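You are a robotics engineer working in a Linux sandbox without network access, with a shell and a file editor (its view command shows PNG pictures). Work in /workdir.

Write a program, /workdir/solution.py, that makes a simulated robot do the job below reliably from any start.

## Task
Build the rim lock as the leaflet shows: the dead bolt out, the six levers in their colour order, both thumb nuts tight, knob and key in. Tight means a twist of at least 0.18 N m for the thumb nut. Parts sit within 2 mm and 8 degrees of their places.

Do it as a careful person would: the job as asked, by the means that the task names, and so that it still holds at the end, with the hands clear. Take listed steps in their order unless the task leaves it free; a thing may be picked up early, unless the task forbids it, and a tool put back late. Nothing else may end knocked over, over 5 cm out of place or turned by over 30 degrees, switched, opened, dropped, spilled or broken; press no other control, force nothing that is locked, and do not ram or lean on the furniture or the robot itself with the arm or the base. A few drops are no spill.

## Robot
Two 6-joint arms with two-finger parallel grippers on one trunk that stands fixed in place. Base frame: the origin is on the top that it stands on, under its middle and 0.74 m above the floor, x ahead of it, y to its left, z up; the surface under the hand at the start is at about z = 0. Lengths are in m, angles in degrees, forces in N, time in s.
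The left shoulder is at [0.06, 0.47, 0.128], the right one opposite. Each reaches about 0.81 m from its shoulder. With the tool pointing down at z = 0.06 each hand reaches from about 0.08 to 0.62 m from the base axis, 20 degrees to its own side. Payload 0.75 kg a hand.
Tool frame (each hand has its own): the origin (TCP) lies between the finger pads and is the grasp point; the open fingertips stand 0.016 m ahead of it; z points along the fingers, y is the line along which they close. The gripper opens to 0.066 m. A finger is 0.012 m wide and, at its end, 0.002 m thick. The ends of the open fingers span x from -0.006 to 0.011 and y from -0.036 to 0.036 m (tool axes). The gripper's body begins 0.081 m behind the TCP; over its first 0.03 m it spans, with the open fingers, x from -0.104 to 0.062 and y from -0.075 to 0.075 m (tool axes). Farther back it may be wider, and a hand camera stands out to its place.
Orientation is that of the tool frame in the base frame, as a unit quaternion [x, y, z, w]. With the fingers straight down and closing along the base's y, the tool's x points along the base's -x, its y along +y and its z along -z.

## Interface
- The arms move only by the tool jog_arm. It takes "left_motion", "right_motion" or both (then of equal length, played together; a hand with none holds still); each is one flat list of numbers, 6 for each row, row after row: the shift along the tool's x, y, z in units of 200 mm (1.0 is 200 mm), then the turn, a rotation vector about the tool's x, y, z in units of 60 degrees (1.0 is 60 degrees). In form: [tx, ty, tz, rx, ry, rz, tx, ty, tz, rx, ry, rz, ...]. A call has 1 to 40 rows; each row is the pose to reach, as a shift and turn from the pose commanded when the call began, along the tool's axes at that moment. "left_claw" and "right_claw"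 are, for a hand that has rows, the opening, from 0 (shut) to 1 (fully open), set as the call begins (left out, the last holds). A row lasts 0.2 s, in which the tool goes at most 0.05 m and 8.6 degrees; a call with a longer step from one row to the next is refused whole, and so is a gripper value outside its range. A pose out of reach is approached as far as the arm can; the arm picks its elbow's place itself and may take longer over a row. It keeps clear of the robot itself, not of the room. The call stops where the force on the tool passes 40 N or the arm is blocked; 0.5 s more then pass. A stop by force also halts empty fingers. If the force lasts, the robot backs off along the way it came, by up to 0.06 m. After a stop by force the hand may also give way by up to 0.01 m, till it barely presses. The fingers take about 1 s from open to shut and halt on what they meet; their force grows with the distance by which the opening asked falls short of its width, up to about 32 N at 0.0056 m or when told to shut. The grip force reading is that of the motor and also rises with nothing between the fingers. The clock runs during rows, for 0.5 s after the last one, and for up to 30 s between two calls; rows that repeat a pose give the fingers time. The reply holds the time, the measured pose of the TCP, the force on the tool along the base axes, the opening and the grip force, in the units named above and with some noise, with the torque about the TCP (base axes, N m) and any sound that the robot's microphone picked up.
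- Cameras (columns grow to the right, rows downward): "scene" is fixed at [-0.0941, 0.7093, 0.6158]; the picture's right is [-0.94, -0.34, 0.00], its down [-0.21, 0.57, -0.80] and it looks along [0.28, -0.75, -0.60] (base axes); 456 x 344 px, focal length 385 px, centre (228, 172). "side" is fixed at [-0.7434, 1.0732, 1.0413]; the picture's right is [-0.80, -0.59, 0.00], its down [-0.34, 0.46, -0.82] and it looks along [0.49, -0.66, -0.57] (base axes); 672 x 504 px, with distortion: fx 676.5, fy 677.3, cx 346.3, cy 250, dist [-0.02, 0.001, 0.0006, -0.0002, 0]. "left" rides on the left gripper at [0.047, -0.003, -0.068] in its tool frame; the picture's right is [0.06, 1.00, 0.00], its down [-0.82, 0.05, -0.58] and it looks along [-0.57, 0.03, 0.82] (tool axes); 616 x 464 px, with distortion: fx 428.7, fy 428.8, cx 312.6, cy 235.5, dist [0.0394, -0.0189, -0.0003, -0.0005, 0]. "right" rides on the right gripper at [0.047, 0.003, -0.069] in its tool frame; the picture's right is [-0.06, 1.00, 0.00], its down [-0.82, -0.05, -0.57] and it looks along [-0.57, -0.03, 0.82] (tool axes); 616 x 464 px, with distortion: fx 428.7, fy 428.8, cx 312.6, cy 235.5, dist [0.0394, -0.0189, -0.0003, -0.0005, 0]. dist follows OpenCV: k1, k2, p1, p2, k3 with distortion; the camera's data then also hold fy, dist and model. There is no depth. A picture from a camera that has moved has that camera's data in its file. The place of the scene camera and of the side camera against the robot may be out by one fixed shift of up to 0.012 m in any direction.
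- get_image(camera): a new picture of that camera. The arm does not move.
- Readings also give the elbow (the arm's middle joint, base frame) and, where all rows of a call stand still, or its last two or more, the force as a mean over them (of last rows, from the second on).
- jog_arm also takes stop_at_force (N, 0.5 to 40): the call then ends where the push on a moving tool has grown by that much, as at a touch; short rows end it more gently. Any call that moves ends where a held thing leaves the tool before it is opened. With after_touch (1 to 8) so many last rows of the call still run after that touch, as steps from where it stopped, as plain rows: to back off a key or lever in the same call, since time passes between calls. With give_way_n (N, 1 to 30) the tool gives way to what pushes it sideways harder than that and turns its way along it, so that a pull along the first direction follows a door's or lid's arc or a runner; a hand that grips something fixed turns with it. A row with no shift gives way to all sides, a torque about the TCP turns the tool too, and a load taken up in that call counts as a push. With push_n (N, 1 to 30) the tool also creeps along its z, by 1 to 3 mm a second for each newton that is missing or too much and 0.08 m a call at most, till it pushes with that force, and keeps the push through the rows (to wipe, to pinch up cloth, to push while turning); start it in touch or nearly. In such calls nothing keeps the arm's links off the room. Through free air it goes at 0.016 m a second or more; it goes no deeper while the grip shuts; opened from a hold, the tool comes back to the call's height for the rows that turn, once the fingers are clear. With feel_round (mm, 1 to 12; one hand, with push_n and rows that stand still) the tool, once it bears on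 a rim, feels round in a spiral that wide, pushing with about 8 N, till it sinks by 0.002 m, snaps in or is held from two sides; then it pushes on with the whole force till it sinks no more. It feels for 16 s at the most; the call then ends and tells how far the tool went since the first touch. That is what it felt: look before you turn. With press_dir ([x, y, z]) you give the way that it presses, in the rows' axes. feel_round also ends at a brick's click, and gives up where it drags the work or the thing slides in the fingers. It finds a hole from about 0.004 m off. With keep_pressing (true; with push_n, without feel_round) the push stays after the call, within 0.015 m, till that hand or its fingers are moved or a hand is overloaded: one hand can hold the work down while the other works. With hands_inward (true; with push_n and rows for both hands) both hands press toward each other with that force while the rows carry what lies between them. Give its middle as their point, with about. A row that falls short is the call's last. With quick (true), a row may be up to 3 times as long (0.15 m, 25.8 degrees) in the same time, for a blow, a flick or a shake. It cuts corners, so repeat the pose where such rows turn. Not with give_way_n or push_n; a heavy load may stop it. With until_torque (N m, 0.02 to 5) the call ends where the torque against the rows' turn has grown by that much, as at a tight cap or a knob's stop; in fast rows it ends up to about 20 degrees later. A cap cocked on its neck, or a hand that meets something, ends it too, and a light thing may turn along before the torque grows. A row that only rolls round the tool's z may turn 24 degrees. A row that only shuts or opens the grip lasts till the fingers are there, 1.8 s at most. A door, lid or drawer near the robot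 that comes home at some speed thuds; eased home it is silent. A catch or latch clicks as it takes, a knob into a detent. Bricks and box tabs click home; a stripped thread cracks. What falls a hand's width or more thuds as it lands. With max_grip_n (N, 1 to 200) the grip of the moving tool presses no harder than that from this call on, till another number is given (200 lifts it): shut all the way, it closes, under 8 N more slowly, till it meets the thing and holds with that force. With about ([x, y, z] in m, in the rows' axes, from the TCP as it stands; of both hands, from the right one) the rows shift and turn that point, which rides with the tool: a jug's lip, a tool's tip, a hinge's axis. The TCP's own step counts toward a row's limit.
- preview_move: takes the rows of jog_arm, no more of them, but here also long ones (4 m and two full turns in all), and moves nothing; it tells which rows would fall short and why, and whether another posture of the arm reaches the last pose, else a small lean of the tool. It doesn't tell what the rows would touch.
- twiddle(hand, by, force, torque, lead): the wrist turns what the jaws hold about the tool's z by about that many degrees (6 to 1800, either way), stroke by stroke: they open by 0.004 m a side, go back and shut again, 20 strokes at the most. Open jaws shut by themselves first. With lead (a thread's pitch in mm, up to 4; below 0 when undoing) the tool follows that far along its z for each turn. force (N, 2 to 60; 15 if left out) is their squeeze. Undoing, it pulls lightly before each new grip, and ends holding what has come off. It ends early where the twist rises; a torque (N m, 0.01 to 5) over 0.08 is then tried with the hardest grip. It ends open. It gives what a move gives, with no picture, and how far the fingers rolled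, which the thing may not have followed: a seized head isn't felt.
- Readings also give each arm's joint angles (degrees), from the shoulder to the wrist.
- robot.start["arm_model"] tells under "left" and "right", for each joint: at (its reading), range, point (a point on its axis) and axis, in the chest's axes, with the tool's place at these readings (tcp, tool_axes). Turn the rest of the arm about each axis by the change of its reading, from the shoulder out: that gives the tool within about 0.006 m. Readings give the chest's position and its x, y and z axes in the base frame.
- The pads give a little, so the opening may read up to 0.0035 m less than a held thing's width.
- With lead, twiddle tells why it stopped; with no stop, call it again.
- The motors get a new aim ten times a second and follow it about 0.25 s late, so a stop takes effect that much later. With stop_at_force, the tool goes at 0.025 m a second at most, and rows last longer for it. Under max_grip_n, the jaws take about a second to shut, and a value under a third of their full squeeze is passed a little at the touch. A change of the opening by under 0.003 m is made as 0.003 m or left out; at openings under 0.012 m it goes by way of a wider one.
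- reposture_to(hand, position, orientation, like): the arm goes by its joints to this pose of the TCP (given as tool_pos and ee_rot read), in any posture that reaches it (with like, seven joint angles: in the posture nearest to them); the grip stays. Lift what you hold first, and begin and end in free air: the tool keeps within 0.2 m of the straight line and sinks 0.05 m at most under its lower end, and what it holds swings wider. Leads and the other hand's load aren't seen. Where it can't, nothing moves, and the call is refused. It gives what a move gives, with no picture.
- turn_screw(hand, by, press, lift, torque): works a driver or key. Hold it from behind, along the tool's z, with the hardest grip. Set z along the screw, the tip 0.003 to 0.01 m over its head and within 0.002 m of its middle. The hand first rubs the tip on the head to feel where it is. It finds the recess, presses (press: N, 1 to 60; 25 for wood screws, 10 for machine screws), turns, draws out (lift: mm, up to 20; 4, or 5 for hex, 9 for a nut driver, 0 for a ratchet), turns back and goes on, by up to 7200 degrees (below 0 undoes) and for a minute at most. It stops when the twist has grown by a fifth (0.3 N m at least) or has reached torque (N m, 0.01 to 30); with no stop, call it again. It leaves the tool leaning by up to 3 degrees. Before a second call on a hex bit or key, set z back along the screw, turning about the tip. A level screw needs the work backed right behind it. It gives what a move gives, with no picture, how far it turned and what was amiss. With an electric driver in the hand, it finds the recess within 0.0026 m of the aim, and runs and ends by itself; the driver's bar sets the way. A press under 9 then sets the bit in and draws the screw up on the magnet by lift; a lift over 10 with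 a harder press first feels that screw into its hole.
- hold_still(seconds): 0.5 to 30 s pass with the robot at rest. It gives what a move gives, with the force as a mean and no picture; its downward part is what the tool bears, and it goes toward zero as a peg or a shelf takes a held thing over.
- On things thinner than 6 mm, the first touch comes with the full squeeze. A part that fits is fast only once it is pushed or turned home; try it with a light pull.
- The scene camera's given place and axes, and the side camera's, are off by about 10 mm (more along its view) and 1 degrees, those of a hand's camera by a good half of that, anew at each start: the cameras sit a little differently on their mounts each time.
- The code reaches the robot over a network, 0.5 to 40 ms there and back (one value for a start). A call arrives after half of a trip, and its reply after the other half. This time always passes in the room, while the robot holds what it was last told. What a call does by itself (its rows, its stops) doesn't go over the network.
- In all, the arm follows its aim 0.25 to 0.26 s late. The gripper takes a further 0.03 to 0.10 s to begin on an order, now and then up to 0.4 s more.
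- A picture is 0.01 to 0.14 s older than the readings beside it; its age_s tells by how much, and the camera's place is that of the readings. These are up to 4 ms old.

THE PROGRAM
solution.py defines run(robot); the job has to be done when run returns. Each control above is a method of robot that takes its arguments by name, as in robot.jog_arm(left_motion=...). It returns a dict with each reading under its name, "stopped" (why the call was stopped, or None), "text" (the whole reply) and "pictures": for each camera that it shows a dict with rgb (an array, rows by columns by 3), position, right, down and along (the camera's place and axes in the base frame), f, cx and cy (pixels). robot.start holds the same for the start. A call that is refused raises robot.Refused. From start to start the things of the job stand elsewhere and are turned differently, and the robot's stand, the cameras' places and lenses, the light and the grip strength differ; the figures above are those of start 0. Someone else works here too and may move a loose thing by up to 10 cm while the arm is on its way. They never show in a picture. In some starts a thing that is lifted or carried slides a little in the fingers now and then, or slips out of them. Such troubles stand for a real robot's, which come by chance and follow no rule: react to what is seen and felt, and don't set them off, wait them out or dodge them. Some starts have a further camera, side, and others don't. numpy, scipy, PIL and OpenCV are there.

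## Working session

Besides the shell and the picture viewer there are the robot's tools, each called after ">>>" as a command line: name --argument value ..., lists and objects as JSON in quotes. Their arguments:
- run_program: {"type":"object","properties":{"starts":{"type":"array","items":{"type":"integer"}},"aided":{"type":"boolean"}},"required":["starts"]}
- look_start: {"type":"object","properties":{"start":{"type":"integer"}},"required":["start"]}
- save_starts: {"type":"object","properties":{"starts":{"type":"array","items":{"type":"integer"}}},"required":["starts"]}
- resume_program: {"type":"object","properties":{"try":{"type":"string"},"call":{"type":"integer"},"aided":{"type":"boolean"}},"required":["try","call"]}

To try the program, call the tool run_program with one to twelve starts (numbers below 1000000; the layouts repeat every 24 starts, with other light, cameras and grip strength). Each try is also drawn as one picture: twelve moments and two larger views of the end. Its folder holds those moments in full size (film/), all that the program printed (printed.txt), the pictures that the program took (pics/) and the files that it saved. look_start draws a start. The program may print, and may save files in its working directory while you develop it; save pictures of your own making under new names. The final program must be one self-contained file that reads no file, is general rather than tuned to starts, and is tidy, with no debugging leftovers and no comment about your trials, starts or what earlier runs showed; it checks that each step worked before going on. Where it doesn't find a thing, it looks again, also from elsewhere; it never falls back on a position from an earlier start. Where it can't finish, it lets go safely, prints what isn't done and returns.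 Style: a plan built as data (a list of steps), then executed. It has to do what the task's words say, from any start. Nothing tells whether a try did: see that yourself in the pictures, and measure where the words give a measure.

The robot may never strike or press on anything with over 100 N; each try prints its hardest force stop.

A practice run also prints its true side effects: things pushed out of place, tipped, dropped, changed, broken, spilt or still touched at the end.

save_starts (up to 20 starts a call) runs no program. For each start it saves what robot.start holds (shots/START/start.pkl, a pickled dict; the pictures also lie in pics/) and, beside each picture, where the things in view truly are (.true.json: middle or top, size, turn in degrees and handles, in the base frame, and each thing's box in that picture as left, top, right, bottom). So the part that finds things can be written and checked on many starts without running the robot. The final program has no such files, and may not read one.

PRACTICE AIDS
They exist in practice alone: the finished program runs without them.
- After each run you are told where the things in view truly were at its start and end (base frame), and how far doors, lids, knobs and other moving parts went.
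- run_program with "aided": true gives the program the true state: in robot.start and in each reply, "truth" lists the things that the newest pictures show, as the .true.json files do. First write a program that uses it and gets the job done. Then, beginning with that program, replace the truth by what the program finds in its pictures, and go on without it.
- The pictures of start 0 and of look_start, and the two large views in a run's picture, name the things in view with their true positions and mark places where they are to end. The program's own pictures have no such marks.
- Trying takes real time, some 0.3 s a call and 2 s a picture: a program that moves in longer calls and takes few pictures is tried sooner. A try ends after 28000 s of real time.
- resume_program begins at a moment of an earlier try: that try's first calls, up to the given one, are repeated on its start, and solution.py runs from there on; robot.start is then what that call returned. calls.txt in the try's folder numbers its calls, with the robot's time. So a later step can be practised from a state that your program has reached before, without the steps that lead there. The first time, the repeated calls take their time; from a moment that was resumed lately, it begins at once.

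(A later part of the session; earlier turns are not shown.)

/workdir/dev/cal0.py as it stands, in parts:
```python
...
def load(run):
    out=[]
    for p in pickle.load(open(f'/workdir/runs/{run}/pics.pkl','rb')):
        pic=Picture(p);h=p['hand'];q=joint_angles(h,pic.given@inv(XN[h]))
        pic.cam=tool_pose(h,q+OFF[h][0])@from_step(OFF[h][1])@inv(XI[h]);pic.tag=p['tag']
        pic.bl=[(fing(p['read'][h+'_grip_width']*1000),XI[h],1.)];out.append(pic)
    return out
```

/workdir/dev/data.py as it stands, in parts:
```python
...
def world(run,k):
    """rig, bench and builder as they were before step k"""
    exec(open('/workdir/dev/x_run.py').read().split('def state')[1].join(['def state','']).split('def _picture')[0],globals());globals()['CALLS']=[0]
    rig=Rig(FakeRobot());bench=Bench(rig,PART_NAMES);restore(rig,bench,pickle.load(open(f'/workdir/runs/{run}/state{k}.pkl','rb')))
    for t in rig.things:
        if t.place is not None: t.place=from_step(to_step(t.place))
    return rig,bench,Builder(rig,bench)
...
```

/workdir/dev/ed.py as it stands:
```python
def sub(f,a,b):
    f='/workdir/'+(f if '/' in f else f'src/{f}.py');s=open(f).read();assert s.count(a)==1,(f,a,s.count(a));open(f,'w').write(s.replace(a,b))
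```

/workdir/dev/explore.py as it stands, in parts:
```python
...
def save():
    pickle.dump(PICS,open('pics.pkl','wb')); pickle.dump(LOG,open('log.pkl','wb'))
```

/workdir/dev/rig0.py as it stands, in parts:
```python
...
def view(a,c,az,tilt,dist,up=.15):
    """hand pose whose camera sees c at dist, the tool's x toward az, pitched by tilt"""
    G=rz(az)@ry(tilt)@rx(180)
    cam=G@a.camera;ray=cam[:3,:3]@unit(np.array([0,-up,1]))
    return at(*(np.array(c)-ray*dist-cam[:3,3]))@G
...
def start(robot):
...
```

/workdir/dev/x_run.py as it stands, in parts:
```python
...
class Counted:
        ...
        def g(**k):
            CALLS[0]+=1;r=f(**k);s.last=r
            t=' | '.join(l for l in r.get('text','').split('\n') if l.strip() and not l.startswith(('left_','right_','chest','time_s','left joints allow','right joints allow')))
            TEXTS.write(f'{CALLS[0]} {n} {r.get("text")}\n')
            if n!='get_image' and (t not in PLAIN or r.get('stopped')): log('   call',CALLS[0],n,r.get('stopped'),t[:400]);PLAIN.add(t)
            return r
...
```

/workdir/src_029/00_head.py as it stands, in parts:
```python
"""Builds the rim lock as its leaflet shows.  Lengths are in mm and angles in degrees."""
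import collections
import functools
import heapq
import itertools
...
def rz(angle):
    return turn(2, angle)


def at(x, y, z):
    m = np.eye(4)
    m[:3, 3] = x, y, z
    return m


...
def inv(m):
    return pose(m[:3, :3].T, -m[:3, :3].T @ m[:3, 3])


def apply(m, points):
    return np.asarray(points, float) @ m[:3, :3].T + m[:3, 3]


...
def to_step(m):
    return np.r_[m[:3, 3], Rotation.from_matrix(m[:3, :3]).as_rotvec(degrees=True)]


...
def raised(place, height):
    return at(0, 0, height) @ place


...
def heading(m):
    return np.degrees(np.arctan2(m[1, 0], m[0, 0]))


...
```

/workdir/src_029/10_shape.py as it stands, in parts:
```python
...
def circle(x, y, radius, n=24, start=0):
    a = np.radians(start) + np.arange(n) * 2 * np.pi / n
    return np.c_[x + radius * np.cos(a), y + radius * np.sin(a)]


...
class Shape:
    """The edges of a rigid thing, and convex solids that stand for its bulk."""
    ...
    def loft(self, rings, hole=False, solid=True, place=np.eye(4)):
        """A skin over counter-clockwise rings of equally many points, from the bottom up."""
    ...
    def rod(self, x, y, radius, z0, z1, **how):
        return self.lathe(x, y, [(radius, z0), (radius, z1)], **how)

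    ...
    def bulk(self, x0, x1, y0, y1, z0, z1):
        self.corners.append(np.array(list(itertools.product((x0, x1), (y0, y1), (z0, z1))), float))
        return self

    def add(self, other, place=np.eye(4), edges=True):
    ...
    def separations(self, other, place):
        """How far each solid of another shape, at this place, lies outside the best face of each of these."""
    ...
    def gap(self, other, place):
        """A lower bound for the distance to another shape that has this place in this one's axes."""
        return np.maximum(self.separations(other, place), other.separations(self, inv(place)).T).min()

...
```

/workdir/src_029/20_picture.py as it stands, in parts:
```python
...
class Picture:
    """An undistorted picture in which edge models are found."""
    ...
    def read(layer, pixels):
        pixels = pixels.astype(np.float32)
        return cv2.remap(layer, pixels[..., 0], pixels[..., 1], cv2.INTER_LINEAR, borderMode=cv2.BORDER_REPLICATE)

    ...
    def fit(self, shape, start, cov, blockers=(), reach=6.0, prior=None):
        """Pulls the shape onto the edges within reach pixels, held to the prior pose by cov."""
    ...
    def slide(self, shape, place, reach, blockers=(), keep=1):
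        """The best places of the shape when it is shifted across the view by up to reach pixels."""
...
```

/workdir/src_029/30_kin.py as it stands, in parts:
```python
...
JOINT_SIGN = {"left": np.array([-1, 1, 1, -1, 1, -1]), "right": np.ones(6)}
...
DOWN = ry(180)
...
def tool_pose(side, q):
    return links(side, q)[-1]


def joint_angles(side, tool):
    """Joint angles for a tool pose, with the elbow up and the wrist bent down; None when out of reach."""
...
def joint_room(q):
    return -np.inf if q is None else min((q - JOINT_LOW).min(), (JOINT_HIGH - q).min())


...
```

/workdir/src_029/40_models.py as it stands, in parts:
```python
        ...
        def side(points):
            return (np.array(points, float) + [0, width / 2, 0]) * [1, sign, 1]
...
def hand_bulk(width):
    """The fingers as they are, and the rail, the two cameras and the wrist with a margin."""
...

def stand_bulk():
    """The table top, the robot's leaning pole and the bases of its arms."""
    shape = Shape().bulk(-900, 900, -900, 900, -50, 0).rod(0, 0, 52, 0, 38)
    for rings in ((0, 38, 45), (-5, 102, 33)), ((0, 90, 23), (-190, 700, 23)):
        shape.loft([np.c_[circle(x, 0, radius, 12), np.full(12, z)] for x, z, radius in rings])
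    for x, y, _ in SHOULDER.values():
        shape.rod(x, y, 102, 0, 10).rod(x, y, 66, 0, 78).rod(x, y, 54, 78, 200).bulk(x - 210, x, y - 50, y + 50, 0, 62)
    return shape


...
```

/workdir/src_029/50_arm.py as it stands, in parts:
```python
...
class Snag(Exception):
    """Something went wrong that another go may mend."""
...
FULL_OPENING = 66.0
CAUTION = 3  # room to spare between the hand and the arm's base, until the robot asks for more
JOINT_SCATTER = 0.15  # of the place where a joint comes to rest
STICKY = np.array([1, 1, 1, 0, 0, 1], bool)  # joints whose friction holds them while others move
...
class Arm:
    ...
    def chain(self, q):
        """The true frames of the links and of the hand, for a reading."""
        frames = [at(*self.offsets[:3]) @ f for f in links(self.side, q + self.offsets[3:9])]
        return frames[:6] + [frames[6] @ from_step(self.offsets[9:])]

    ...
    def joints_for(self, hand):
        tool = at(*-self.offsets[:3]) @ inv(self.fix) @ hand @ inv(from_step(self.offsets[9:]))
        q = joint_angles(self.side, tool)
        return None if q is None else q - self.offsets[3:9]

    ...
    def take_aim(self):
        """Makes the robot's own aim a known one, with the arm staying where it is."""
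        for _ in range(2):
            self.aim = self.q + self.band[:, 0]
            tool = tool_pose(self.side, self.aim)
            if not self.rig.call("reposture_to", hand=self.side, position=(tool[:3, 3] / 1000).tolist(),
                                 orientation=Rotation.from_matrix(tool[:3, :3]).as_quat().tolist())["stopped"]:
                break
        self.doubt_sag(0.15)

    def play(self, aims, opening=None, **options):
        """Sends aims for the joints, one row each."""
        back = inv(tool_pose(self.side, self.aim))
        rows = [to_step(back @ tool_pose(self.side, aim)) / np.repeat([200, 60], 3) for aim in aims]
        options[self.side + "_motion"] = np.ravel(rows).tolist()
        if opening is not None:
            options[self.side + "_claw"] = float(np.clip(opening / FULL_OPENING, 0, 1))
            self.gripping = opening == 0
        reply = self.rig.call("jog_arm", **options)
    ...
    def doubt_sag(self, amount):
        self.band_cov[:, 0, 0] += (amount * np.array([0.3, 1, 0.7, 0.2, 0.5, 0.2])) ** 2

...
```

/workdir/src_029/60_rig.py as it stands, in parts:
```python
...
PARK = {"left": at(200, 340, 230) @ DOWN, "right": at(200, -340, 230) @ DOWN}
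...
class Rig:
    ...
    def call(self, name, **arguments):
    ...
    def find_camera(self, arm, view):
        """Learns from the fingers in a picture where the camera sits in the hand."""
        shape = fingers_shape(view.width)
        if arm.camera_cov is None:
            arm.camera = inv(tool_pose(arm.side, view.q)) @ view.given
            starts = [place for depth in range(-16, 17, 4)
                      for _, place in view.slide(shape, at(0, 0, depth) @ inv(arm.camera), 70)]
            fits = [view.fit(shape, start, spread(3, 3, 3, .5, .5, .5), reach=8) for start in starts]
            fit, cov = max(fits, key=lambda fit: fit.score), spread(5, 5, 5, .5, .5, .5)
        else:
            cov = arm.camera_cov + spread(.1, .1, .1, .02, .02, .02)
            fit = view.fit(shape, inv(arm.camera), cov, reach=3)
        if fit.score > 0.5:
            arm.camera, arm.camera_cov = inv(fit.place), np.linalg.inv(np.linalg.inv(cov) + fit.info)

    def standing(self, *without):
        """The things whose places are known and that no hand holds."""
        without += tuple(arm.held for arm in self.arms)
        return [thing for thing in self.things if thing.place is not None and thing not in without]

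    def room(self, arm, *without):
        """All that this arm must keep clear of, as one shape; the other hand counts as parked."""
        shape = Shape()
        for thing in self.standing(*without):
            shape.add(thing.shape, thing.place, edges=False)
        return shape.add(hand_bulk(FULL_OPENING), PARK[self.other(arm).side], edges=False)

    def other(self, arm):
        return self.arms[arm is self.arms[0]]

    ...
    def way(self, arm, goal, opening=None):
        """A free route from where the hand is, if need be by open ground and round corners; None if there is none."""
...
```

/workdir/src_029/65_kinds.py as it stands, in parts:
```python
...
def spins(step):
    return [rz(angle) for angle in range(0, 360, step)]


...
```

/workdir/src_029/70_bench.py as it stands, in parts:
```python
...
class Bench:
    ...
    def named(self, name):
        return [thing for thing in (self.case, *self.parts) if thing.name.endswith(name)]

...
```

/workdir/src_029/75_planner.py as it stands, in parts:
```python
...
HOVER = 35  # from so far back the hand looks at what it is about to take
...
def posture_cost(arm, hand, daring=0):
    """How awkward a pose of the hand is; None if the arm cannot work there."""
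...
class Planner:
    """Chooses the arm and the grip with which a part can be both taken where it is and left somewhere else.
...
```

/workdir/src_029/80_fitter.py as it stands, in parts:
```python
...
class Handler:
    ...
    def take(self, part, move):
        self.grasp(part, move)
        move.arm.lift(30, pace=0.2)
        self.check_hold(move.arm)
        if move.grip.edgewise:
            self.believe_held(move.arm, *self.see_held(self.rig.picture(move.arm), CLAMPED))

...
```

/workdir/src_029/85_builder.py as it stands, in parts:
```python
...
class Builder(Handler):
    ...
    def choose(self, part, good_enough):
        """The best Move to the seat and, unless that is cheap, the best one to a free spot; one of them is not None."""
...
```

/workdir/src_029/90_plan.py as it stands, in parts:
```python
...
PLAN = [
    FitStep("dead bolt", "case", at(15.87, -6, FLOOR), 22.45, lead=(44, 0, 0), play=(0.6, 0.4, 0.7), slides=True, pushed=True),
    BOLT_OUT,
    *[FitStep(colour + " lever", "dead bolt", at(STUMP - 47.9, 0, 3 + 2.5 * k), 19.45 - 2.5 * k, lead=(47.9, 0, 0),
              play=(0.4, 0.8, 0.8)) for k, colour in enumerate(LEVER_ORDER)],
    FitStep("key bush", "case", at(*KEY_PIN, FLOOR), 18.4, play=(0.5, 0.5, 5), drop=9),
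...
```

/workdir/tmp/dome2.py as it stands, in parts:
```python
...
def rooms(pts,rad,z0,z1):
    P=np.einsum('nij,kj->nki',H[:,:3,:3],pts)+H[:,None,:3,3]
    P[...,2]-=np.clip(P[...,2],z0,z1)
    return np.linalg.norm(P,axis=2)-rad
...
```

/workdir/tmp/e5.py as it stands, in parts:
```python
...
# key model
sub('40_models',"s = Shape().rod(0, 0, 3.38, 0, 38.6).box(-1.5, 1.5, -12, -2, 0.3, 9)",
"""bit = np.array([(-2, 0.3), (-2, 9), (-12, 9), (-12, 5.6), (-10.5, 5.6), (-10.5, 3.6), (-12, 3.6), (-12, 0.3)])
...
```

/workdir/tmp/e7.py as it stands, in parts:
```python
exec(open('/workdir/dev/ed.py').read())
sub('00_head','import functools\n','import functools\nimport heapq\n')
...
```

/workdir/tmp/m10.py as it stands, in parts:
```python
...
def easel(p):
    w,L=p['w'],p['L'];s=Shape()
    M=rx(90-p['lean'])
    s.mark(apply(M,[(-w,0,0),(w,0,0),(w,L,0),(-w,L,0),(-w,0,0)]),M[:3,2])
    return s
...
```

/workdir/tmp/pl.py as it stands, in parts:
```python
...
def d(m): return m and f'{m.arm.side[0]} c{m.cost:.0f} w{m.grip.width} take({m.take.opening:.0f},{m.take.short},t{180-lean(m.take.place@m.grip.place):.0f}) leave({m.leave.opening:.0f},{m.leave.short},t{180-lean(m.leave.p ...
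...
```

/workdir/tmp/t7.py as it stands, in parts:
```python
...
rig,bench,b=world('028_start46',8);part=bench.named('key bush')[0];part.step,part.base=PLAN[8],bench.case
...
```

```bash
cd /workdir && cat dev/ed.py && python3 - <<'E'
exec(open('dev/ed.py').read())
sub('60_rig','''            starts = [place for depth in range(-16, 17, 4)
                      for _, place in view.slide(shape, at(0, 0, depth) @ inv(arm.camera), 70)]''','''            starts = [place for depth in range(-30, 31, 4)
                      for _, place in view.slide(shape, at(0, 0, depth) @ inv(arm.camera), 120, keep=2)]''')
sub('60_rig','if fit.score > 0.5:\n            arm.camera,','if fit.score > 0.57:\n            arm.camera,')
sub('40_models','''def stand_bulk():
    """The table top, the robot's leaning pole and the bases of its arms."""
    shape = Shape().bulk(-900, 900, -900, 900, -50, 0).rod(0, 0, 52, 0, 38)
    for rings in ((0, 38, 45), (-5, 102, 33)), ((0, 90, 23), (-190, 700, 23)):
        shape.loft([np.c_[circle(x, 0, radius, 12), np.full(12, z)] for x, z, radius in rings])
''','''def pole_bulk(margin=0):
    """The robot's leaning pole, with a margin round its foot."""
    shape = Shape().rod(0, 0, 52 + margin, 0, 38 + margin)
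    for rings in ((0, 38, 45 + margin), (-5, 102, 33)), ((0, 90, 23), (-190, 700, 23)):
        shape.loft([np.c_[circle(x, 0, radius, 12), np.full(12, z)] for x, z, radius in rings])
    return shape


def stand_bulk():
    """The table top, the pole and the bases of the arms."""
    shape = pole_bulk().bulk(-900, 900, -900, 900, -50, 0)
''')
sub('60_rig','''            shape.add(thing.shape, thing.place, edges=False)
        return''','''            shape.add(thing.shape, thing.place, edges=False)
        # the robot itself keeps clear of the pole where its readings have it
        q = joint_angles(arm.side, at(0, 0, 20) @ DOWN)
        shape.add(pole_bulk(arm.caution), arm.chain(q)[-1] @ inv(tool_pose(arm.side, q)), edges=False)
        return''')
sub('50_arm','''        for _ in range(2):
            self.aim = self.q + self.band[:, 0]
            tool = tool_pose(self.side, self.aim)
            if not self.rig.call("reposture_to", hand=self.side, position=(tool[:3, 3] / 1000).tolist(),
                                 orientation=Rotation.from_matrix(tool[:3, :3]).as_quat().tolist())["stopped"]:
                break
        self.doubt_sag(0.15)
''','''        self.doubt_sag(0.15)
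        for shift in RETREATS:
            tool = shift @ tool_pose(self.side, self.q + self.band[:, 0])
            self.aim = joint_angles(self.side, tool)
            with contextlib.suppress(Snag):
                if not self.rig.call("reposture_to", hand=self.side, position=(tool[:3, 3] / 1000).tolist(),
                                     orientation=Rotation.from_matrix(tool[:3, :3]).as_quat().tolist())["stopped"]:
                    return
        raise Snag("the arm takes no aim where it is")
''')
sub('50_arm','"""Makes the robot\'s own aim a known one, with the arm staying where it is."""','"""Makes the robot\'s own aim a known one, with the arm staying where it is or as near to that as it may."""')
sub('50_arm','JOINT_SCATTER = 0.15','RETREATS = [at(0, 0, 0)] * 2 + [at(*apply(rz(way), (far, 0, far / 2))) for far in (4, 10) for way in range(0, 360, 60)]\nJOINT_SCATTER = 0.15')
sub('50_arm',"between the hand and the arm's base,","between the hand and the robot's body,")
sub('00_head','import collections\n','import collections\nimport contextlib\n')
E
cat tmp/pl.py | head -60; cat tmp/t7.py; sed -n 1,75p src/10_shape.py
```

```text
def sub(f,a,b):
    f='/workdir/'+(f if '/' in f else f'src/{f}.py');s=open(f).read();assert s.count(a)==1,(f,a,s.count(a));open(f,'w').write(s.replace(a,b))
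exec(open('/workdir/dev/data.py').read())
import time
def d(m): return m and f'{m.arm.side[0]} c{m.cost:.0f} w{m.grip.width} take({m.take.opening:.0f},{m.take.short},t{180-lean(m.take.place@m.grip.place):.0f}) leave({m.leave.opening:.0f},{m.leave.short},t{180-lean(m.leave.place@m.grip.place):.0f},l{lean(m.leave.place):.0f})'
def lay(part,x,y,yaw,R,z=0):
    T=rz(yaw)@R@at(*-part.kind.middle);return at(x,y,z-apply(T,part.shape.hull)[:,2].min())@T
def test(run,k,name,place,tag=''):
    rig,bench,b=world(run,k);step=[s for s in PLAN if s.name==name][0];part=bench.named(name)[0]
    if place is not None: part.place=place(part);part.cov=np.eye(6);bench.bed(part)
    t=time.time();pl=Planner(rig,bench,part)
    try: m,a=b.choose(step,part,12)
    except Snag: m=a=None
    t1=time.time();r=a and pl.put_aside(a.arm,a.grip)
    print(name,tag,len(pl.free_spots),f'{t1-t:.1f}s {time.time()-t1:.1f}s | direct',d(m),'| aside',d(a),r and (round(lean(r.place)),r.place[:2,3].round(),bool(lean(r.place)>a.grip.topple+1 and pl.handy(r.place))),flush=True)
if __name__=='__main__':
  test('022_start4',7,'key bush',lambda p:from_step([267.09,-340.51,5.27,4.94,122.13,130.91]))
  test('022_start6',11,'follower',lambda p:from_step([173.39,-362.5,8.78,7.53,-127.19,126.65]))
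  test('022_start0',11,'follower',None);test('022_start16',9,'latch',None)
  for name,k,R,tag in (('red lever',1,np.eye(4),'flat'),('red lever',1,rx(180),'flipped'),('latch',9,rx(180),'flipped'),('latch',9,rx(90),'side'),('dead bolt',0,rx(180),'flipped'),('dead bolt',0,rx(-90),'side'),('packing washer',8,np.eye(4),''),('key',13,ry(90),'lying'),('key',13,ry(-90),'lying'),('thumb nut',13,rx(180),'flipped'),('follower',11,rx(180),'flipped'),('cover',12,np.eye(4),''),('latch spring',10,np.eye(4),'')):
    for yaw in (10,130,250): test('022_start0',k,name,lambda p:lay(p,300,-10,yaw,R),f'{tag} {yaw}')
exec(open('/workdir/tmp/pl.py').read().split("if __name__")[0])
import time
print([(inv(g.place)[:3,1].round(1),round(g.pitch),g.cost) for g in kinds()['key'].grips[:4]])
rig,bench,b=world('028_start46',8);part=bench.named('key bush')[0];part.step,part.base=PLAN[8],bench.case
for xy in [(-83,-21),(-79,-21),(-75,-15),(-70,0)]:
  part.place=at(*xy,0);part.tried=[]
  for k in range(2):
    for a in rig.arms: a.q=a.joints_for(PARK[a.side]);a.width=66;a.held=None
    try: m,asd=b.choose(part,12)
    except Snag as e: print(xy,e);break
    print(xy,d(m),d(asd));m=m if m and not(asd and asd.cost<m.cost) else asd;arm=m.arm
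    H=m.take.place@m.grip.place;part.tried.append((arm,H))
    t=time.time();p=rig.way(arm,H@at(0,0,-HOVER),m.take.opening);room=rig.room(arm);print('  in',p and len(p),round(time.time()-t,1),p and np.round([room.gap(arm.bulk(),arm.chain(q)[-1]) for q in p]))
    arm.q=arm.joints_for(raised(H,30));arm.width=13;arm.held=part;arm.in_hand=inv(m.grip.place);room=rig.room(arm)
    t=time.time();p=rig.way(arm,raised(m.leave.place,30)@m.grip.place);print('  out',p and len(p),round(time.time()-t,1),p and np.round([room.gap(arm.bulk(),arm.chain(q)[-1]) for q in p]));arm.held=None
# ---------------------------------------------------------------- edge models

def circle(x, y, radius, n=24, start=0):
    a = np.radians(start) + np.arange(n) * 2 * np.pi / n
    return np.c_[x + radius * np.cos(a), y + radius * np.sin(a)]


def rectangle(x0, x1, y0, y1, radius=0):
    if not radius:
        return np.array([(x1, y1), (x0, y1), (x0, y0), (x1, y0)], float)
    centres = rectangle(x0 + radius, x1 - radius, y0 + radius, y1 - radius)
    return np.vstack([circle(*c, radius, 16, 90 * k)[:5] for k, c in enumerate(centres)])


class Shape:
    """The edges of a rigid thing, and convex solids that stand for its bulk."""

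    def __init__(self, vague=0.12):
        self.vague = vague  # how far its size may be from what pictures show
        self.edges = np.zeros((0, 5, 3))  # two ends, the normals of two faces, (is sharp, 0, 0)
        self.corners = []
        self._solids = self._samples = self._packed = None

    def loft(self, rings, hole=False, solid=True, place=np.eye(4)):
        """A skin over counter-clockwise rings of equally many points, from the bottom up."""
        rings = apply(place, rings)
        ahead = np.roll(rings, -1, axis=1)
        side = unit(np.cross(ahead[1:] - rings[:-1], rings[1:] - ahead[:-1])) * (-1 if hole else 1)
        cap = np.broadcast_to(place[:3, 2], side[:1].shape)
        faces = np.concatenate([-cap, side, cap])
        for a, b, m, n in ((rings, ahead, faces[:-1], faces[1:]),
                           (rings[:-1], rings[1:], side, np.roll(side, 1, axis=1))):
            sharp = (np.sum(m * n, axis=-1, keepdims=True) < 0.85) * np.array([1., 0, 0])
            self.edges = np.vstack([self.edges, np.stack([a, b, m, n, sharp], axis=2).reshape(-1, 5, 3)])
        if solid and not hole:
            self.corners.append(rings.reshape(-1, 3))
        return self

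    def prism(self, outline, z0, z1, **how):
        return self.loft([np.c_[outline, np.full(len(outline), z)] for z in (z0, z1)], **how)

    def box(self, x0, x1, y0, y1, z0, z1, **how):
        return self.prism(rectangle(x0, x1, y0, y1), z0, z1, **how)

    def lathe(self, x, y, profile, **how):
        return self.loft([np.c_[circle(x, y, r), np.full(24, z)] for r, z in profile], **how)

    def rod(self, x, y, radius, z0, z1, **how):
        return self.lathe(x, y, [(radius, z0), (radius, z1)], **how)

    def mark(self, points, normal=(0, 0, 1)):
        """An open line drawn on a face."""
        rows = [[a, b, normal, normal, (1, 0, 0)] for a, b in zip(points, points[1:])]
        self.edges = np.vstack([self.edges, np.array(rows, float)])
        return self

    def bulk(self, x0, x1, y0, y1, z0, z1):
        self.corners.append(np.array(list(itertools.product((x0, x1), (y0, y1), (z0, z1))), float))
        return self

    def add(self, other, place=np.eye(4), edges=True):
        if edges:
            moved = other.edges.copy()
            moved[:, :2] = apply(place, moved[:, :2])
            moved[:, 2:4] = moved[:, 2:4] @ place[:3, :3].T
            self.edges = np.vstack([self.edges, moved])
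        self.corners += [apply(place, c) for c in other.corners]
        return self

    @property
    def solids(self):
        if self._solids is None:
            self._solids = [np.unique(ConvexHull(c).equations.round(5), axis=0) for c in self.corners]
        return self._solids
```

```bash
cd /workdir && cat > tmp/t8.py <<'E'
exec(open('/workdir/tmp/pl.py').read().split("if __name__")[0])
S=pickle.load(open('tmp/bound3.pkl','rb'));pb=pole_bulk(3)
G=np.array([pb.gap(hand_bulk(op),H) for s,op,H,*_ in S]);print(np.percentile(G,[50,75,90,95,99]))
runs=[os.path.basename(r) for r in sorted(glob.glob('runs/02[67]_*')+glob.glob('runs/030_*')) if '63' not in r]
for run,k,name,xy in [('028_start46',8,'key bush',(-83,-21)),('030_start66',17,'thumb nut',(39,-74))][int(sys.argv[1]):][:1]:
  rig,bench,b=world(run,k);part=bench.named(name)[0];part.step,part.base=PLAN[k],bench.case;print(part.place[:3,3])
  for r in runs:
    A=pickle.load(open(f'runs/{r}/pics.pkl','rb'))['arms']
    for a in rig.arms: a.offsets=A[a.side]['offsets'];a.fix=np.eye(4);a.q=a.joints_for(PARK[a.side]);a.width=66;a.held=None;a.caution=3
    part.place=at(*xy,0);part.tried=[];t=time.time()
    try: m,asd=b.choose(part,12)
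    except Snag as e: print(r,xy,e);continue
    s=f'{d(m)} | {d(asd)}';m=m if m and not(asd and asd.cost<m.cost) else asd;arm=m.arm
    H=m.take.place@m.grip.place;p=rig.way(arm,H@at(0,0,-HOVER),m.take.opening)
    print(r,s,'way',p and len(p),'read gap',round(pb.gap(hand_bulk(m.take.opening),tool_pose(arm.side,arm.joints_for(H))),1),round(time.time()-t),flush=True)
E
(OMP_NUM_THREADS=1 python3 tmp/t8.py 0 > tmp/a.txt 2>&1 & OMP_NUM_THREADS=1 python3 tmp/t8.py 1 > tmp/b.txt 2>&1; wait); cat tmp/a.txt tmp/b.txt; grep -h "key bush" runs/02[5-9]_start{22,46}/log.txt | grep -E "^key|inspect key bush 2"
```

```text
Still running in the background as job /tmp/bash_jobs.1000/36fbf7da0f47 (pid 6185).
```

```bash
cd /workdir && kill -- -$(cat /tmp/bash_jobs.1000/36fbf7da0f47/pid); cat tmp/a.txt tmp/b.txt; grep -h "key bush" runs/02[5-9]_start{22,46}/log.txt | grep -E "^key|inspect key bush 2"
```

```text
[-6.45 -1.67  0.57  1.47  3.18]
[-82.9  -21.12   0.12]
026_start12 r c9 w13.9 take(28,2,t20) leave(20,1.5,t20,l0) | None way 15 read gap 0.5 109
026_start17 r c10 w13.9 take(28,2,t30) leave(20,7,t30,l0) | None way 18 read gap -3.5 18
026_start19 r c9 w13.9 take(23,2,t30) leave(20,3,t30,l0) | None way 18 read gap -5.5 58
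026_start20 r c9 w13.9 take(28,2,t20) leave(20,1.5,t20,l0) | None way 16 read gap 0.0 112
026_start22 r c9 w13.9 take(28,2,t20) leave(20,1.5,t20,l0) | None way 12 read gap 1.5 111
026_start3 r c9 w13.9 take(28,2,t20) leave(20,1.5,t20,l0) | None way 15 read gap 1.1 117
[-6.45 -1.67  0.57  1.47  3.18]
[ -23.98 -112.86   -0.14]
026_start12 None | r c2 w24.9 take(39,0,t20) leave(31,0,t20,l0) way 5 read gap 9.8 9
026_start17 None | r c1 w24.9 take(39,0,t10) leave(31,0,t10,l0) way 5 read gap 8.3 6
026_start19 None | r c2 w24.9 take(39,0,t20) leave(31,0,t20,l0) way 5 read gap 6.3 9
026_start20 None | r c2 w24.9 take(34,0,t10) leave(31,0,t10,l0) way 5 read gap -0.5 8
026_start22 None | r c2 w24.9 take(39,0,t20) leave(31,0,t20,l0) way 5 read gap 8.7 9
026_start3 None | r c2 w24.9 take(39,0,t10) leave(31,0,t10,l0) way 5 read gap 1.7 8
027_start26 None | r c2 w24.9 take(39,0,t20) leave(31,0,t20,l0) way 5 read gap 6.2 9
027_start29 None | r c1 w24.9 take(39,0,t10) leave(31,0,t10,l0) way 5 read gap 5.7 6
027_start31 None | r c2 w24.9 take(39,0,t20) leave(31,0,t20,l0) way 5 read gap 6.5 9
027_start33 None | r c1 w24.9 take(39,0,t10) leave(31,0,t10,l0) way 5 read gap 5.0 6
027_start41 None | r c1 w24.9 take(39,0,t10) leave(31,0,t10,l0) way 5 read gap 8.2 6
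027_start46 None | r c2 w24.9 take(39,0,t20) leave(31,0,t20,l0) way 5 read gap 8.4 9
030_start48 None | r c1 w24.9 take(39,0,t10) leave(31,0,t10,l0) way 5 read gap 3.3 6
030_start58 None | r c2 w24.9 take(39,0,t20) leave(31,0,t20,l0) way 5 read gap 10.5 9
030_start59 None | r c1 w24.9 take(39,0,t10) leave(31,0,t10,l0) way 5 read gap 3.7 6
030_start62 None | r c2 w24.9 take(39,0,t20) leave(31,0,t20,l0) way 5 read gap 6.4 8
030_start66 None | r c2 w24.9 take(39,0,t20) leave(31,0,t20,l0) way 5 read gap 8.8 8
key bush [-82.92 -21.41   0.01   0.39   1.     4.6 ]
[76 p31] inspect key bush 2 0.81 [-82.72 -19.64  -1.88   1.57   1.22   0.5 ]
key bush [-83.16 -21.13   0.11   0.66   1.59   5.55]
[76 p31] inspect key bush 2 0.86 [-83.07 -20.63  -1.21   1.67   0.85   6.64]
[86 p33] inspect key bush 2 0.84 [-83.05 -20.28  -1.53   1.37   1.07   5.69]
[96 p35] inspect key bush 2 0.84 [-82.98 -20.43  -1.42   1.39   1.08   0.78]
key bush [-82.61 -20.91  -0.17   1.07   0.85   4.9 ]
key bush [-82.9  -21.12   0.12   1.52   2.2    6.36]
[75 p30] inspect key bush 2 0.74 [-83.2  -21.13  -2.82   1.96   3.86   6.29]
[87 p32] inspect key bush 2 0.8 [-83.04 -21.14  -2.33   0.7    3.29   6.43]
[95 p34] inspect key bush 2 0.71 [-83.11 -21.22  -3.69   0.25   2.84   6.89]
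key bush [-82.81 -21.13  -0.05   1.63   1.56   5.59]
[75 p30] inspect key bush 2 0.8 [-83.11 -21.14  -2.42   0.33   4.99   5.22]
[92 p32] inspect key bush 2 0.79 [-83.04 -21.89  -2.3   -2.32   4.51   6.34]
```

```bash
cd /workdir && python3 - <<'E'
exec(open('dev/ed.py').read())
sub('40_models','''def pole_bulk(margin=0):
    """The robot's leaning pole, with a margin round its foot."""
    shape = Shape().rod(0, 0, 52 + margin, 0, 38 + margin)
    for rings in ((0, 38, 45 + margin), (-5, 102, 33)), ((0, 90, 23), (-190, 700, 23)):''','''def pole_bulk(foot=0, tube=0):
    """The robot's leaning pole, with these margins round its foot and its tube."""
    shape = Shape().rod(0, 0, 52 + foot, 0, 38 + foot)
    for rings in ((0, 38, 45 + foot), (-5, 102, 33)), ((0, 90, 23 + tube), (-190, 700, 23 + tube)):''')
sub('60_rig','pole_bulk(arm.caution)','pole_bulk(arm.caution, arm.caution - 8)')
E
sed -i 's/for r in runs:/for r in runs[::3]:/; s/pole_bulk(3)/pole_bulk(3,-5)/' tmp/t8.py; OMP_NUM_THREADS=1 timeout 300 python3 tmp/t8.py 0 > tmp/a.txt 2>&1 &
sleep 1; cat tmp/pl2.py | head -40
```

```text
exec(open('/workdir/tmp/pl.py').read().split("if __name__")[0])
def why(pl,arm,g,H):
    room=pl.rooms[arm];own=[t.name for t in pl.rig.standing(pl.part) for c in t.shape.corners]+['other']*30;hb=hand_bulk(g.width+5)
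    S=np.maximum(room.separations(hb,H),hb.separations(room,inv(H)).T);i,j=np.unravel_index(S.argmin(),S.shape)
    return f'{S.min():.1f} {own[i]}/{j}'
def dbg(run,k,name,place,sel=lambda g:True):
    rig,bench,b=world(run,k);part=bench.named(name)[0];part.place=place(part);part.cov=np.eye(6);bench.bed(part);pl=Planner(rig,bench,part);print(name,len(part.kind.grips))
    for g in part.kind.grips:
      if not sel(g): continue
      hs=[part.place@tw@g.place for tw in part.kind.twins];hs=sorted(hs,key=lambda H:-lean(H))[:2]
      if lean(hs[0])<122: continue
      for arm in rig.arms:
        r=pl.resting_places(g);lv=pl.leave(arm,g,r,7)
        print('  ',arm.side,'pitch',round(g.pitch),g.place[:3,3].round(),[(round(180-lean(H)),round(float(arm.room_at(arm.joints_for(H))),0) if arm.joints_for(H) is not None else None,why(pl,arm,g,H)) for H in hs],'leave',lv and (round(float(lv.cost),1),round(lean(lv.place)),lv.short))
if __name__=='__main__':
  dbg('022_start4',7,'key bush',lambda p:from_step([267.09,-340.51,5.27,4.94,122.13,130.91]),lambda g:20<abs(g.pitch)<75)
  dbg('022_start0',1,'red lever',lambda p:lay(p,300,-10,10,rx(180)),lambda g:g.cost==3)
  dbg('022_start0',13,'key',lambda p:lay(p,300,-10,10,ry(90)))
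```

>>> save_starts --starts '[1039,1040,1041,1042,1043,1044,1045,1046,1047,1048,1049,1050,1051,1052,1053,1054,1055,1056,1057,1058]'

```text
shots/1039: start.pkl, pics/000_scene.true.json, pics/000_right.true.json, pics/000_left.true.json, pics/000_side.true.json
shots/1040: start.pkl, pics/000_scene.true.json, pics/000_right.true.json, pics/000_left.true.json, pics/000_side.true.json
shots/1041: start.pkl, pics/000_scene.true.json, pics/000_right.true.json, pics/000_left.true.json, pics/000_side.true.json
shots/1042: start.pkl, pics/000_scene.true.json, pics/000_right.true.json, pics/000_left.true.json, pics/000_side.true.json
shots/1043: start.pkl, pics/000_scene.true.json, pics/000_right.true.json, pics/000_left.true.json, pics/000_side.true.json
shots/1044: start.pkl, pics/000_scene.true.json, pics/000_right.true.json, pics/000_left.true.json, pics/000_side.true.json
shots/1045: start.pkl, pics/000_scene.true.json, pics/000_right.true.json, pics/000_left.true.json, pics/000_side.true.json
shots/1046: start.pkl, pics/000_scene.true.json, pics/000_right.true.json, pics/000_left.true.json, pics/000_side.true.json
shots/1047: start.pkl, pics/000_scene.true.json, pics/000_right.true.json, pics/000_left.true.json, pics/000_side.true.json
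shots/1048: start.pkl, pics/000_scene.true.json, pics/000_right.true.json, pics/000_left.true.json, pics/000_side.true.json
shots/1049: start.pkl, pics/000_scene.true.json, pics/000_right.true.json, pics/000_left.true.json, pics/000_side.true.json
shots/1050: start.pkl, pics/000_scene.true.json, pics/000_right.true.json, pics/000_left.true.json, pics/000_side.true.json
shots/1051: start.pkl, pics/000_scene.true.json, pics/000_right.true.json, pics/000_left.true.json, pics/000_side.true.json
shots/1052: start.pkl, pics/000_scene.true.json, pics/000_right.true.json, pics/000_left.true.json, pics/000_side.true.json
shots/1053: start.pkl, pics/000_scene.true.json, pics/000_right.true.json, pics/000_left.true.json, pics/000_side.true.json
shots/1054: start.pkl, pics/000_scene.true.json, pics/000_right.true.json, pics/000_left.true.json, pics/000_side.true.json
shots/1055: start.pkl, pics/000_scene.true.json, pics/000_right.true.json, pics/000_left.true.json, pics/000_side.true.json
shots/1056: start.pkl, pics/000_scene.true.json, pics/000_right.true.json, pics/000_left.true.json, pics/000_side.true.json
shots/1057: start.pkl, pics/000_scene.true.json, pics/000_right.true.json, pics/000_left.true.json, pics/000_side.true.json
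shots/1058: start.pkl, pics/000_scene.true.json, pics/000_right.true.json, pics/000_left.true.json, pics/000_side.true.json
```

>>> save_starts --starts '[1059,1060,1061,1062,1063,1064,1065,1066,1067,1068,1069,1070,1071,1072,1073,1074,1075,1076,1077,1078]'

```text
shots/1059: start.pkl, pics/000_scene.true.json, pics/000_right.true.json, pics/000_left.true.json, pics/000_side.true.json
shots/1060: start.pkl, pics/000_scene.true.json, pics/000_right.true.json, pics/000_left.true.json, pics/000_side.true.json
shots/1061: start.pkl, pics/000_scene.true.json, pics/000_right.true.json, pics/000_left.true.json, pics/000_side.true.json
shots/1062: start.pkl, pics/000_scene.true.json, pics/000_right.true.json, pics/000_left.true.json, pics/000_side.true.json
shots/1063: start.pkl, pics/000_scene.true.json, pics/000_right.true.json, pics/000_left.true.json, pics/000_side.true.json
shots/1064: start.pkl, pics/000_scene.true.json, pics/000_right.true.json, pics/000_left.true.json, pics/000_side.true.json
shots/1065: start.pkl, pics/000_scene.true.json, pics/000_right.true.json, pics/000_left.true.json, pics/000_side.true.json
shots/1066: start.pkl, pics/000_scene.true.json, pics/000_right.true.json, pics/000_left.true.json, pics/000_side.true.json
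shots/1067: start.pkl, pics/000_scene.true.json, pics/000_right.true.json, pics/000_left.true.json, pics/000_side.true.json
shots/1068: start.pkl, pics/000_scene.true.json, pics/000_right.true.json, pics/000_left.true.json, pics/000_side.true.json
shots/1069: start.pkl, pics/000_scene.true.json, pics/000_right.true.json, pics/000_left.true.json, pics/000_side.true.json
shots/1070: start.pkl, pics/000_scene.true.json, pics/000_right.true.json, pics/000_left.true.json, pics/000_side.true.json
shots/1071: start.pkl, pics/000_scene.true.json, pics/000_right.true.json, pics/000_left.true.json, pics/000_side.true.json
shots/1072: start.pkl, pics/000_scene.true.json, pics/000_right.true.json, pics/000_left.true.json, pics/000_side.true.json
shots/1073: start.pkl, pics/000_scene.true.json, pics/000_right.true.json, pics/000_left.true.json, pics/000_side.true.json
shots/1074: start.pkl, pics/000_scene.true.json, pics/000_right.true.json, pics/000_left.true.json, pics/000_side.true.json
shots/1075: start.pkl, pics/000_scene.true.json, pics/000_right.true.json, pics/000_left.true.json, pics/000_side.true.json
shots/1076: start.pkl, pics/000_scene.true.json, pics/000_right.true.json, pics/000_left.true.json, pics/000_side.true.json
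shots/1077: start.pkl, pics/000_scene.true.json, pics/000_right.true.json, pics/000_left.true.json, pics/000_side.true.json
shots/1078: start.pkl, pics/000_scene.true.json, pics/000_right.true.json, pics/000_left.true.json, pics/000_side.true.json
```

```bash
cd /workdir && cat > tmp/c3.py <<'E'
exec(open('/workdir/dev/data.py').read())
R=[]
for d in sorted(glob.glob('shots/*'),key=lambda d:int(d[6:])):
    st=pickle.load(open(d+'/start.pkl','rb'));row=[int(d[6:]),int(d[6:])%24]
    for s in('left','right'):
        sh=st['pictures'][s];p=Picture(sh);g=np.hypot(*[np.linalg.norm(x,axis=2) for x in p.slopes]);L=p.rgb.mean(2)
        rng_=cv2.dilate(L,np.ones((13,13)))-cv2.erode(L,np.ones((13,13)));top=g>np.percentile(g,99.5)
        row+=[np.percentile(L,75),(sh['rgb'].max(2)>250).mean()*100,p.grain/np.percentile(L,75)*100,np.median(rng_[top]/g[top]),sh['f']]
    R.append(row+[min(joint_room(np.array(st[s+'_joint angles'])[[0,1,3,4,5,6]]*JOINT_SIGN[s]) for s in('left','right')),min(st[s+'_tool_pos'][2] for s in('left','right'))*1000])
R=np.array(R);np.save('tmp/c3.npy',R);print(np.percentile(R,[0,5,50,95,100],axis=0))
for name,c,sg in(('dark',2,1),('sat',3,-1),('grain',4,-1),('blur',5,-1)):
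    v=np.minimum(sg*R[:,c],sg*R[:,c+5]);print(name,[(int(R[i,0]),int(R[i,1]),round(abs(float(v[i])),1)) for i in np.argsort(v)[:8]])
E
OMP_NUM_THREADS=1 python3 tmp/c3.py; cat tmp/a.txt; cat tmp/c2?.txt | tr -d '[]' | awk '{print sqrt($3*$3/14+$4*$4/12+$5*$5/49),$0}' | sort -rn | head -8
```

```text
[[   0.      0.     99.21    0.      0.2     1.53  428.7    95.93    0.      0.19    1.55  428.7    11.1   214.8 ]
 [   5.15    1.    110.16    0.      0.23    1.61  428.7   105.77    0.      0.25    1.61  428.7    15.84  215.1 ]
 [1026.5    12.5   136.12    0.      0.39    1.8   428.7   129.39    0.      0.39    1.82  428.7    24.4   216.4 ]
 [1072.85   22.    170.15    1.8     0.64    2.13  428.7   168.99    2.96    0.66    2.17  428.7    31.39  247.78]
 [1078.     23.    185.09   11.96    0.71    2.27  428.7   205.93    8.02    0.79    2.28  428.7    32.7   267.7 ]]
dark [(1015, 7, 95.9), (1009, 1, 98.6), (1053, 21, 99.2), (1013, 5, 100.0), (1056, 0, 100.3), (1026, 18, 101.1), (1061, 5, 105.3), (1072, 16, 105.7)]
sat [(1049, 17, 12.0), (1069, 13, 8.0), (1, 1, 7.8), (1010, 2, 6.1), (1047, 15, 5.7), (21, 21, 5.2), (19, 19, 4.4), (1037, 5, 3.6)]
grain [(1018, 10, 0.8), (63, 15, 0.8), (1068, 12, 0.8), (11, 11, 0.7), (6, 6, 0.7), (1054, 22, 0.7), (1076, 20, 0.7), (1004, 20, 0.7)]
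blur [(1072, 16, 2.3), (1006, 22, 2.3), (1024, 16, 2.2), (1000, 16, 2.2), (1059, 3, 2.2), (1040, 8, 2.2), (1043, 11, 2.2), (1075, 19, 2.2)]
[-3.96 -0.7   1.07  1.97  4.18]
[-82.9  -21.12   0.12]
026_start12 r c9 w13.9 take(28,2,t20) leave(20,1.5,t20,l0) | None way 15 read gap 0.5 105
026_start20 r c9 w13.9 take(28,2,t20) leave(20,1.5,t20,l0) | None way 15 read gap 0.0 111
3.21434 shots/63 r  0.99  0.77 22.37 0.8 173 second 0.29 233 DIFF 6.1
3.10731 shots/1026 l  4.52 -9.82 -2.8  0.78 289 second 0.41 297  6.1
2.98259 shots/1028 r -2.93  1.02 20.04 0.88 185 second 0.39 208  6.0
2.97099 shots/1023 r -9.07  3.42 -9.84 0.78 290 second 0.46 294  6.0
2.94613 shots/18 l  2.27 -7.41 13.53 0.74 239 second 0.34 185  6.7
2.9456 shots/5 r -10.42  -1.59   5.9  0.81 228 second 0.42 244  6.5
2.92076 shots/10 r -10.72   0.56   3.81 0.82 235 second 0.4 284  7.3
2.91366 shots/1013 r -5.74 -6.95 10.17 0.79 236 second 0.42 172  6.2
```

```bash
cd /workdir && pkill -f t8.py; cat tmp/a.txt; cat > tmp/t9.py <<'E'
exec(open('/workdir/tmp/pl.py').read().split("if __name__")[0])
rig,bench,b=world('028_start46',8);part=bench.named('key bush')[0];part.step,part.base=PLAN[8],bench.case
print(to_step(bench.easel.place),[c.round() for c in bench.easel.shape.corners])
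pl=Planner(rig,bench,part)
own=[f'{t.name}{i}' for t in rig.standing(part) for i,c in enumerate(t.shape.corners)]+['B0','B1','B2']+['other']*30
hn=['f']*6+['carr']+['f']*6+['carr','rail','cam','wrist','cam2']
R=[]
for arm in rig.arms:
  q=joint_angles(arm.side, at(0, 0, 20) @ DOWN);print(arm.side,to_step(arm.chain(q)[-1] @ inv(tool_pose(arm.side, q))))
  for g in part.kind.grips:
    if abs(g.pitch)>55 or g.width<10: continue
    for tw in spins(15):
        H=raised(part.place,1)@tw@g.place
        if posture_cost(arm,H) is None: continue
        room=pl.rooms[arm];hb=hand_bulk(g.width+5);w=[]
        for G in (H,raised(H,15),raised(H,40),H@at(0,0,-HOVER)):
            S=np.maximum(room.separations(hb,G),hb.separations(room,inv(G)).T);S[3]=99;i,j=np.unravel_index(S.argmin(),S.shape);w.append((round(float(S.min()),1),own[i],hn[j]))
            if S.min()<-12: break
        R.append((min(x[0] for x in w),arm.side[0],round(g.pitch),round(heading(H)),w))
for r in sorted(R,key=lambda r:-r[0])[:22]: print(r)
print()
for r in sorted(R,key=lambda r:-r[4][0][0])[:12]: print(r)
E
OMP_NUM_THREADS=1 python3 tmp/t9.py
```

```text
[-3.96 -0.7   1.07  1.97  4.18]
[-82.9  -21.12   0.12]
026_start12 r c9 w13.9 take(28,2,t20) leave(20,1.5,t20,l0) | None way 15 read gap 0.5 105
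026_start20 r c9 w13.9 take(28,2,t20) leave(20,1.5,t20,l0) | None way 15 read gap 0.0 111
[-131.25   42.96    0.      0.      0.     94.37] [array([[-210.,  149.,  257.],
       [-210.,    0.,    0.],
       [ 210.,    0.,    0.],
       [ 210.,  149.,  257.],
       [-210.,  200.,    0.],
       [ 210.,  200.,    0.]])]
left [ 0.23  1.58 -0.06  0.73 -1.35 -0.08]
right [ 2.81 -3.82 -0.36 -0.98 -1.88  4.46]
(-0.2, 'l', -10, 66, [(-0.2, 'B1', 'rail'), (2.3, 'B1', 'carr'), (1.7, 'stand2', 'cam'), (2.8, 'stand2', 'cam')])
(-1.2, 'r', -20, 80, [(-1.2, 'B0', 'carr'), (1.3, 'B1', 'carr'), (4.4, 'B1', 'carr'), (11.9, 'B1', 'carr')])
(-1.3, 'r', -10, 66, [(-1.3, 'B1', 'carr'), (0.5, 'B1', 'carr'), (1.7, 'stand2', 'cam'), (2.8, 'stand2', 'cam')])
(-4.3, 'r', -30, 80, [(-4.3, 'leaflet0', 'rail'), (3.2, 'leaflet0', 'rail'), (10.5, 'B1', 'carr'), (8.3, 'leaflet0', 'rail')])
(-6.4, 'l', -10, 81, [(-6.4, 'stand1', 'rail'), (-3.7, 'B1', 'carr'), (-5.2, 'stand2', 'rail'), (1.6, 'stand2', 'rail')])
(-6.7, 'r', -30, -68, [(-6.7, 'B0', 'carr'), (0.2, 'B1', 'carr'), (-1.0, 'stand2', 'rail'), (6.2, 'leaflet0', 'rail')])
(-7.0, 'r', -10, 81, [(-7.0, 'B1', 'rail'), (-2.7, 'B1', 'carr'), (-5.2, 'stand2', 'rail'), (1.5, 'B1', 'carr')])
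(-7.0, 'r', 50, -86, [(-6.8, 'B0', 'carr'), (-7.0, 'B0', 'carr'), (4.8, 'stand2', 'cam2'), (10.0, 'leaflet0', 'rail')])
(-9.3, 'r', -20, 96, [(-9.3, 'B1', 'rail'), (-1.0, 'B1', 'carr'), (-2.7, 'stand2', 'rail'), (2.8, 'B1', 'carr')])
(-10.1, 'l', -30, -68, [(-10.1, 'B0', 'carr'), (-0.8, 'B1', 'carr'), (-1.0, 'stand2', 'rail'), (6.2, 'leaflet0', 'rail')])
(-10.1, 'l', 20, 127, [(-4.7, 'B1', 'carr'), (-4.0, 'stand2', 'cam2'), (-9.4, 'stand2', 'cam2'), (-10.1, 'stand2', 'cam2')])
(-11.7, 'r', -30, 95, [(-11.7, 'B0', 'carr'), (0.9, 'B1', 'carr'), (4.0, 'B1', 'carr'), (11.6, 'B1', 'carr')])
(-11.8, 'r', 40, -101, [(-9.9, 'leaflet0', 'rail'), (-6.2, 'B2', 'cam2'), (-11.8, 'B2', 'cam2'), (-0.2, 'leaflet0', 'rail')])
(-11.9, 'r', -20, 65, [(-11.9, 'leaflet0', 'cam2'), (-4.4, 'leaflet0', 'cam2'), (7.7, 'stand2', 'cam'), (0.7, 'leaflet0', 'cam2')])
(-12.1, 'r', 20, -100, [(-12.1, 'stand2', 'cam2')])
(-12.6, 'l', 40, 113, [(-12.6, 'B0', 'carr')])
(-12.7, 'r', -50, 94, [(-10.0, 'cover block0', 'cam2'), (-10.0, 'cover block0', 'cam2'), (0.0, 'cover0', 'cam2'), (-12.7, 'cover block0', 'cam2')])
(-13.0, 'l', 30, 127, [(-8.9, 'leaflet0', 'rail'), (-7.7, 'stand2', 'cam2'), (-13.0, 'stand2', 'cam2')])
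(-13.2, 'l', 20, -84, [(-8.8, 'stand2', 'cam2'), (-13.2, 'stand2', 'cam2')])
(-13.2, 'r', 20, -84, [(-9.3, 'B1', 'rail'), (-13.2, 'stand2', 'cam2')])
(-13.3, 'l', -10, 51, [(-13.3, 'leaflet0', 'cam2')])
(-13.3, 'r', -10, 51, [(-13.3, 'leaflet0', 'cam2')])

(-0.2, 'l', -10, 66, [(-0.2, 'B1', 'rail'), (2.3, 'B1', 'carr'), (1.7, 'stand2', 'cam'), (2.8, 'stand2', 'cam')])
(-1.2, 'r', -20, 80, [(-1.2, 'B0', 'carr'), (1.3, 'B1', 'carr'), (4.4, 'B1', 'carr'), (11.9, 'B1', 'carr')])
(-1.3, 'r', -10, 66, [(-1.3, 'B1', 'carr'), (0.5, 'B1', 'carr'), (1.7, 'stand2', 'cam'), (2.8, 'stand2', 'cam')])
(-13.4, 'r', 20, 127, [(-4.2, 'B1', 'carr'), (-6.3, 'B2', 'cam2'), (-12.0, 'B2', 'cam2'), (-13.4, 'B2', 'cam2')])
(-4.3, 'r', -30, 80, [(-4.3, 'leaflet0', 'rail'), (3.2, 'leaflet0', 'rail'), (10.5, 'B1', 'carr'), (8.3, 'leaflet0', 'rail')])
(-10.1, 'l', 20, 127, [(-4.7, 'B1', 'carr'), (-4.0, 'stand2', 'cam2'), (-9.4, 'stand2', 'cam2'), (-10.1, 'stand2', 'cam2')])
(-6.4, 'l', -10, 81, [(-6.4, 'stand1', 'rail'), (-3.7, 'B1', 'carr'), (-5.2, 'stand2', 'rail'), (1.6, 'stand2', 'rail')])
(-6.7, 'r', -30, -68, [(-6.7, 'B0', 'carr'), (0.2, 'B1', 'carr'), (-1.0, 'stand2', 'rail'), (6.2, 'leaflet0', 'rail')])
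(-7.0, 'r', 50, -86, [(-6.8, 'B0', 'carr'), (-7.0, 'B0', 'carr'), (4.8, 'stand2', 'cam2'), (10.0, 'leaflet0', 'rail')])
(-7.0, 'r', -10, 81, [(-7.0, 'B1', 'rail'), (-2.7, 'B1', 'carr'), (-5.2, 'stand2', 'rail'), (1.5, 'B1', 'carr')])
(-15.7, 'l', 20, 141, [(-7.1, 'stand2', 'cam2'), (-10.4, 'stand2', 'cam2'), (-15.7, 'stand2', 'cam2')])
(-15.7, 'r', 20, 141, [(-7.1, 'stand2', 'cam2'), (-10.4, 'stand2', 'cam2'), (-15.7, 'stand2', 'cam2')])
```

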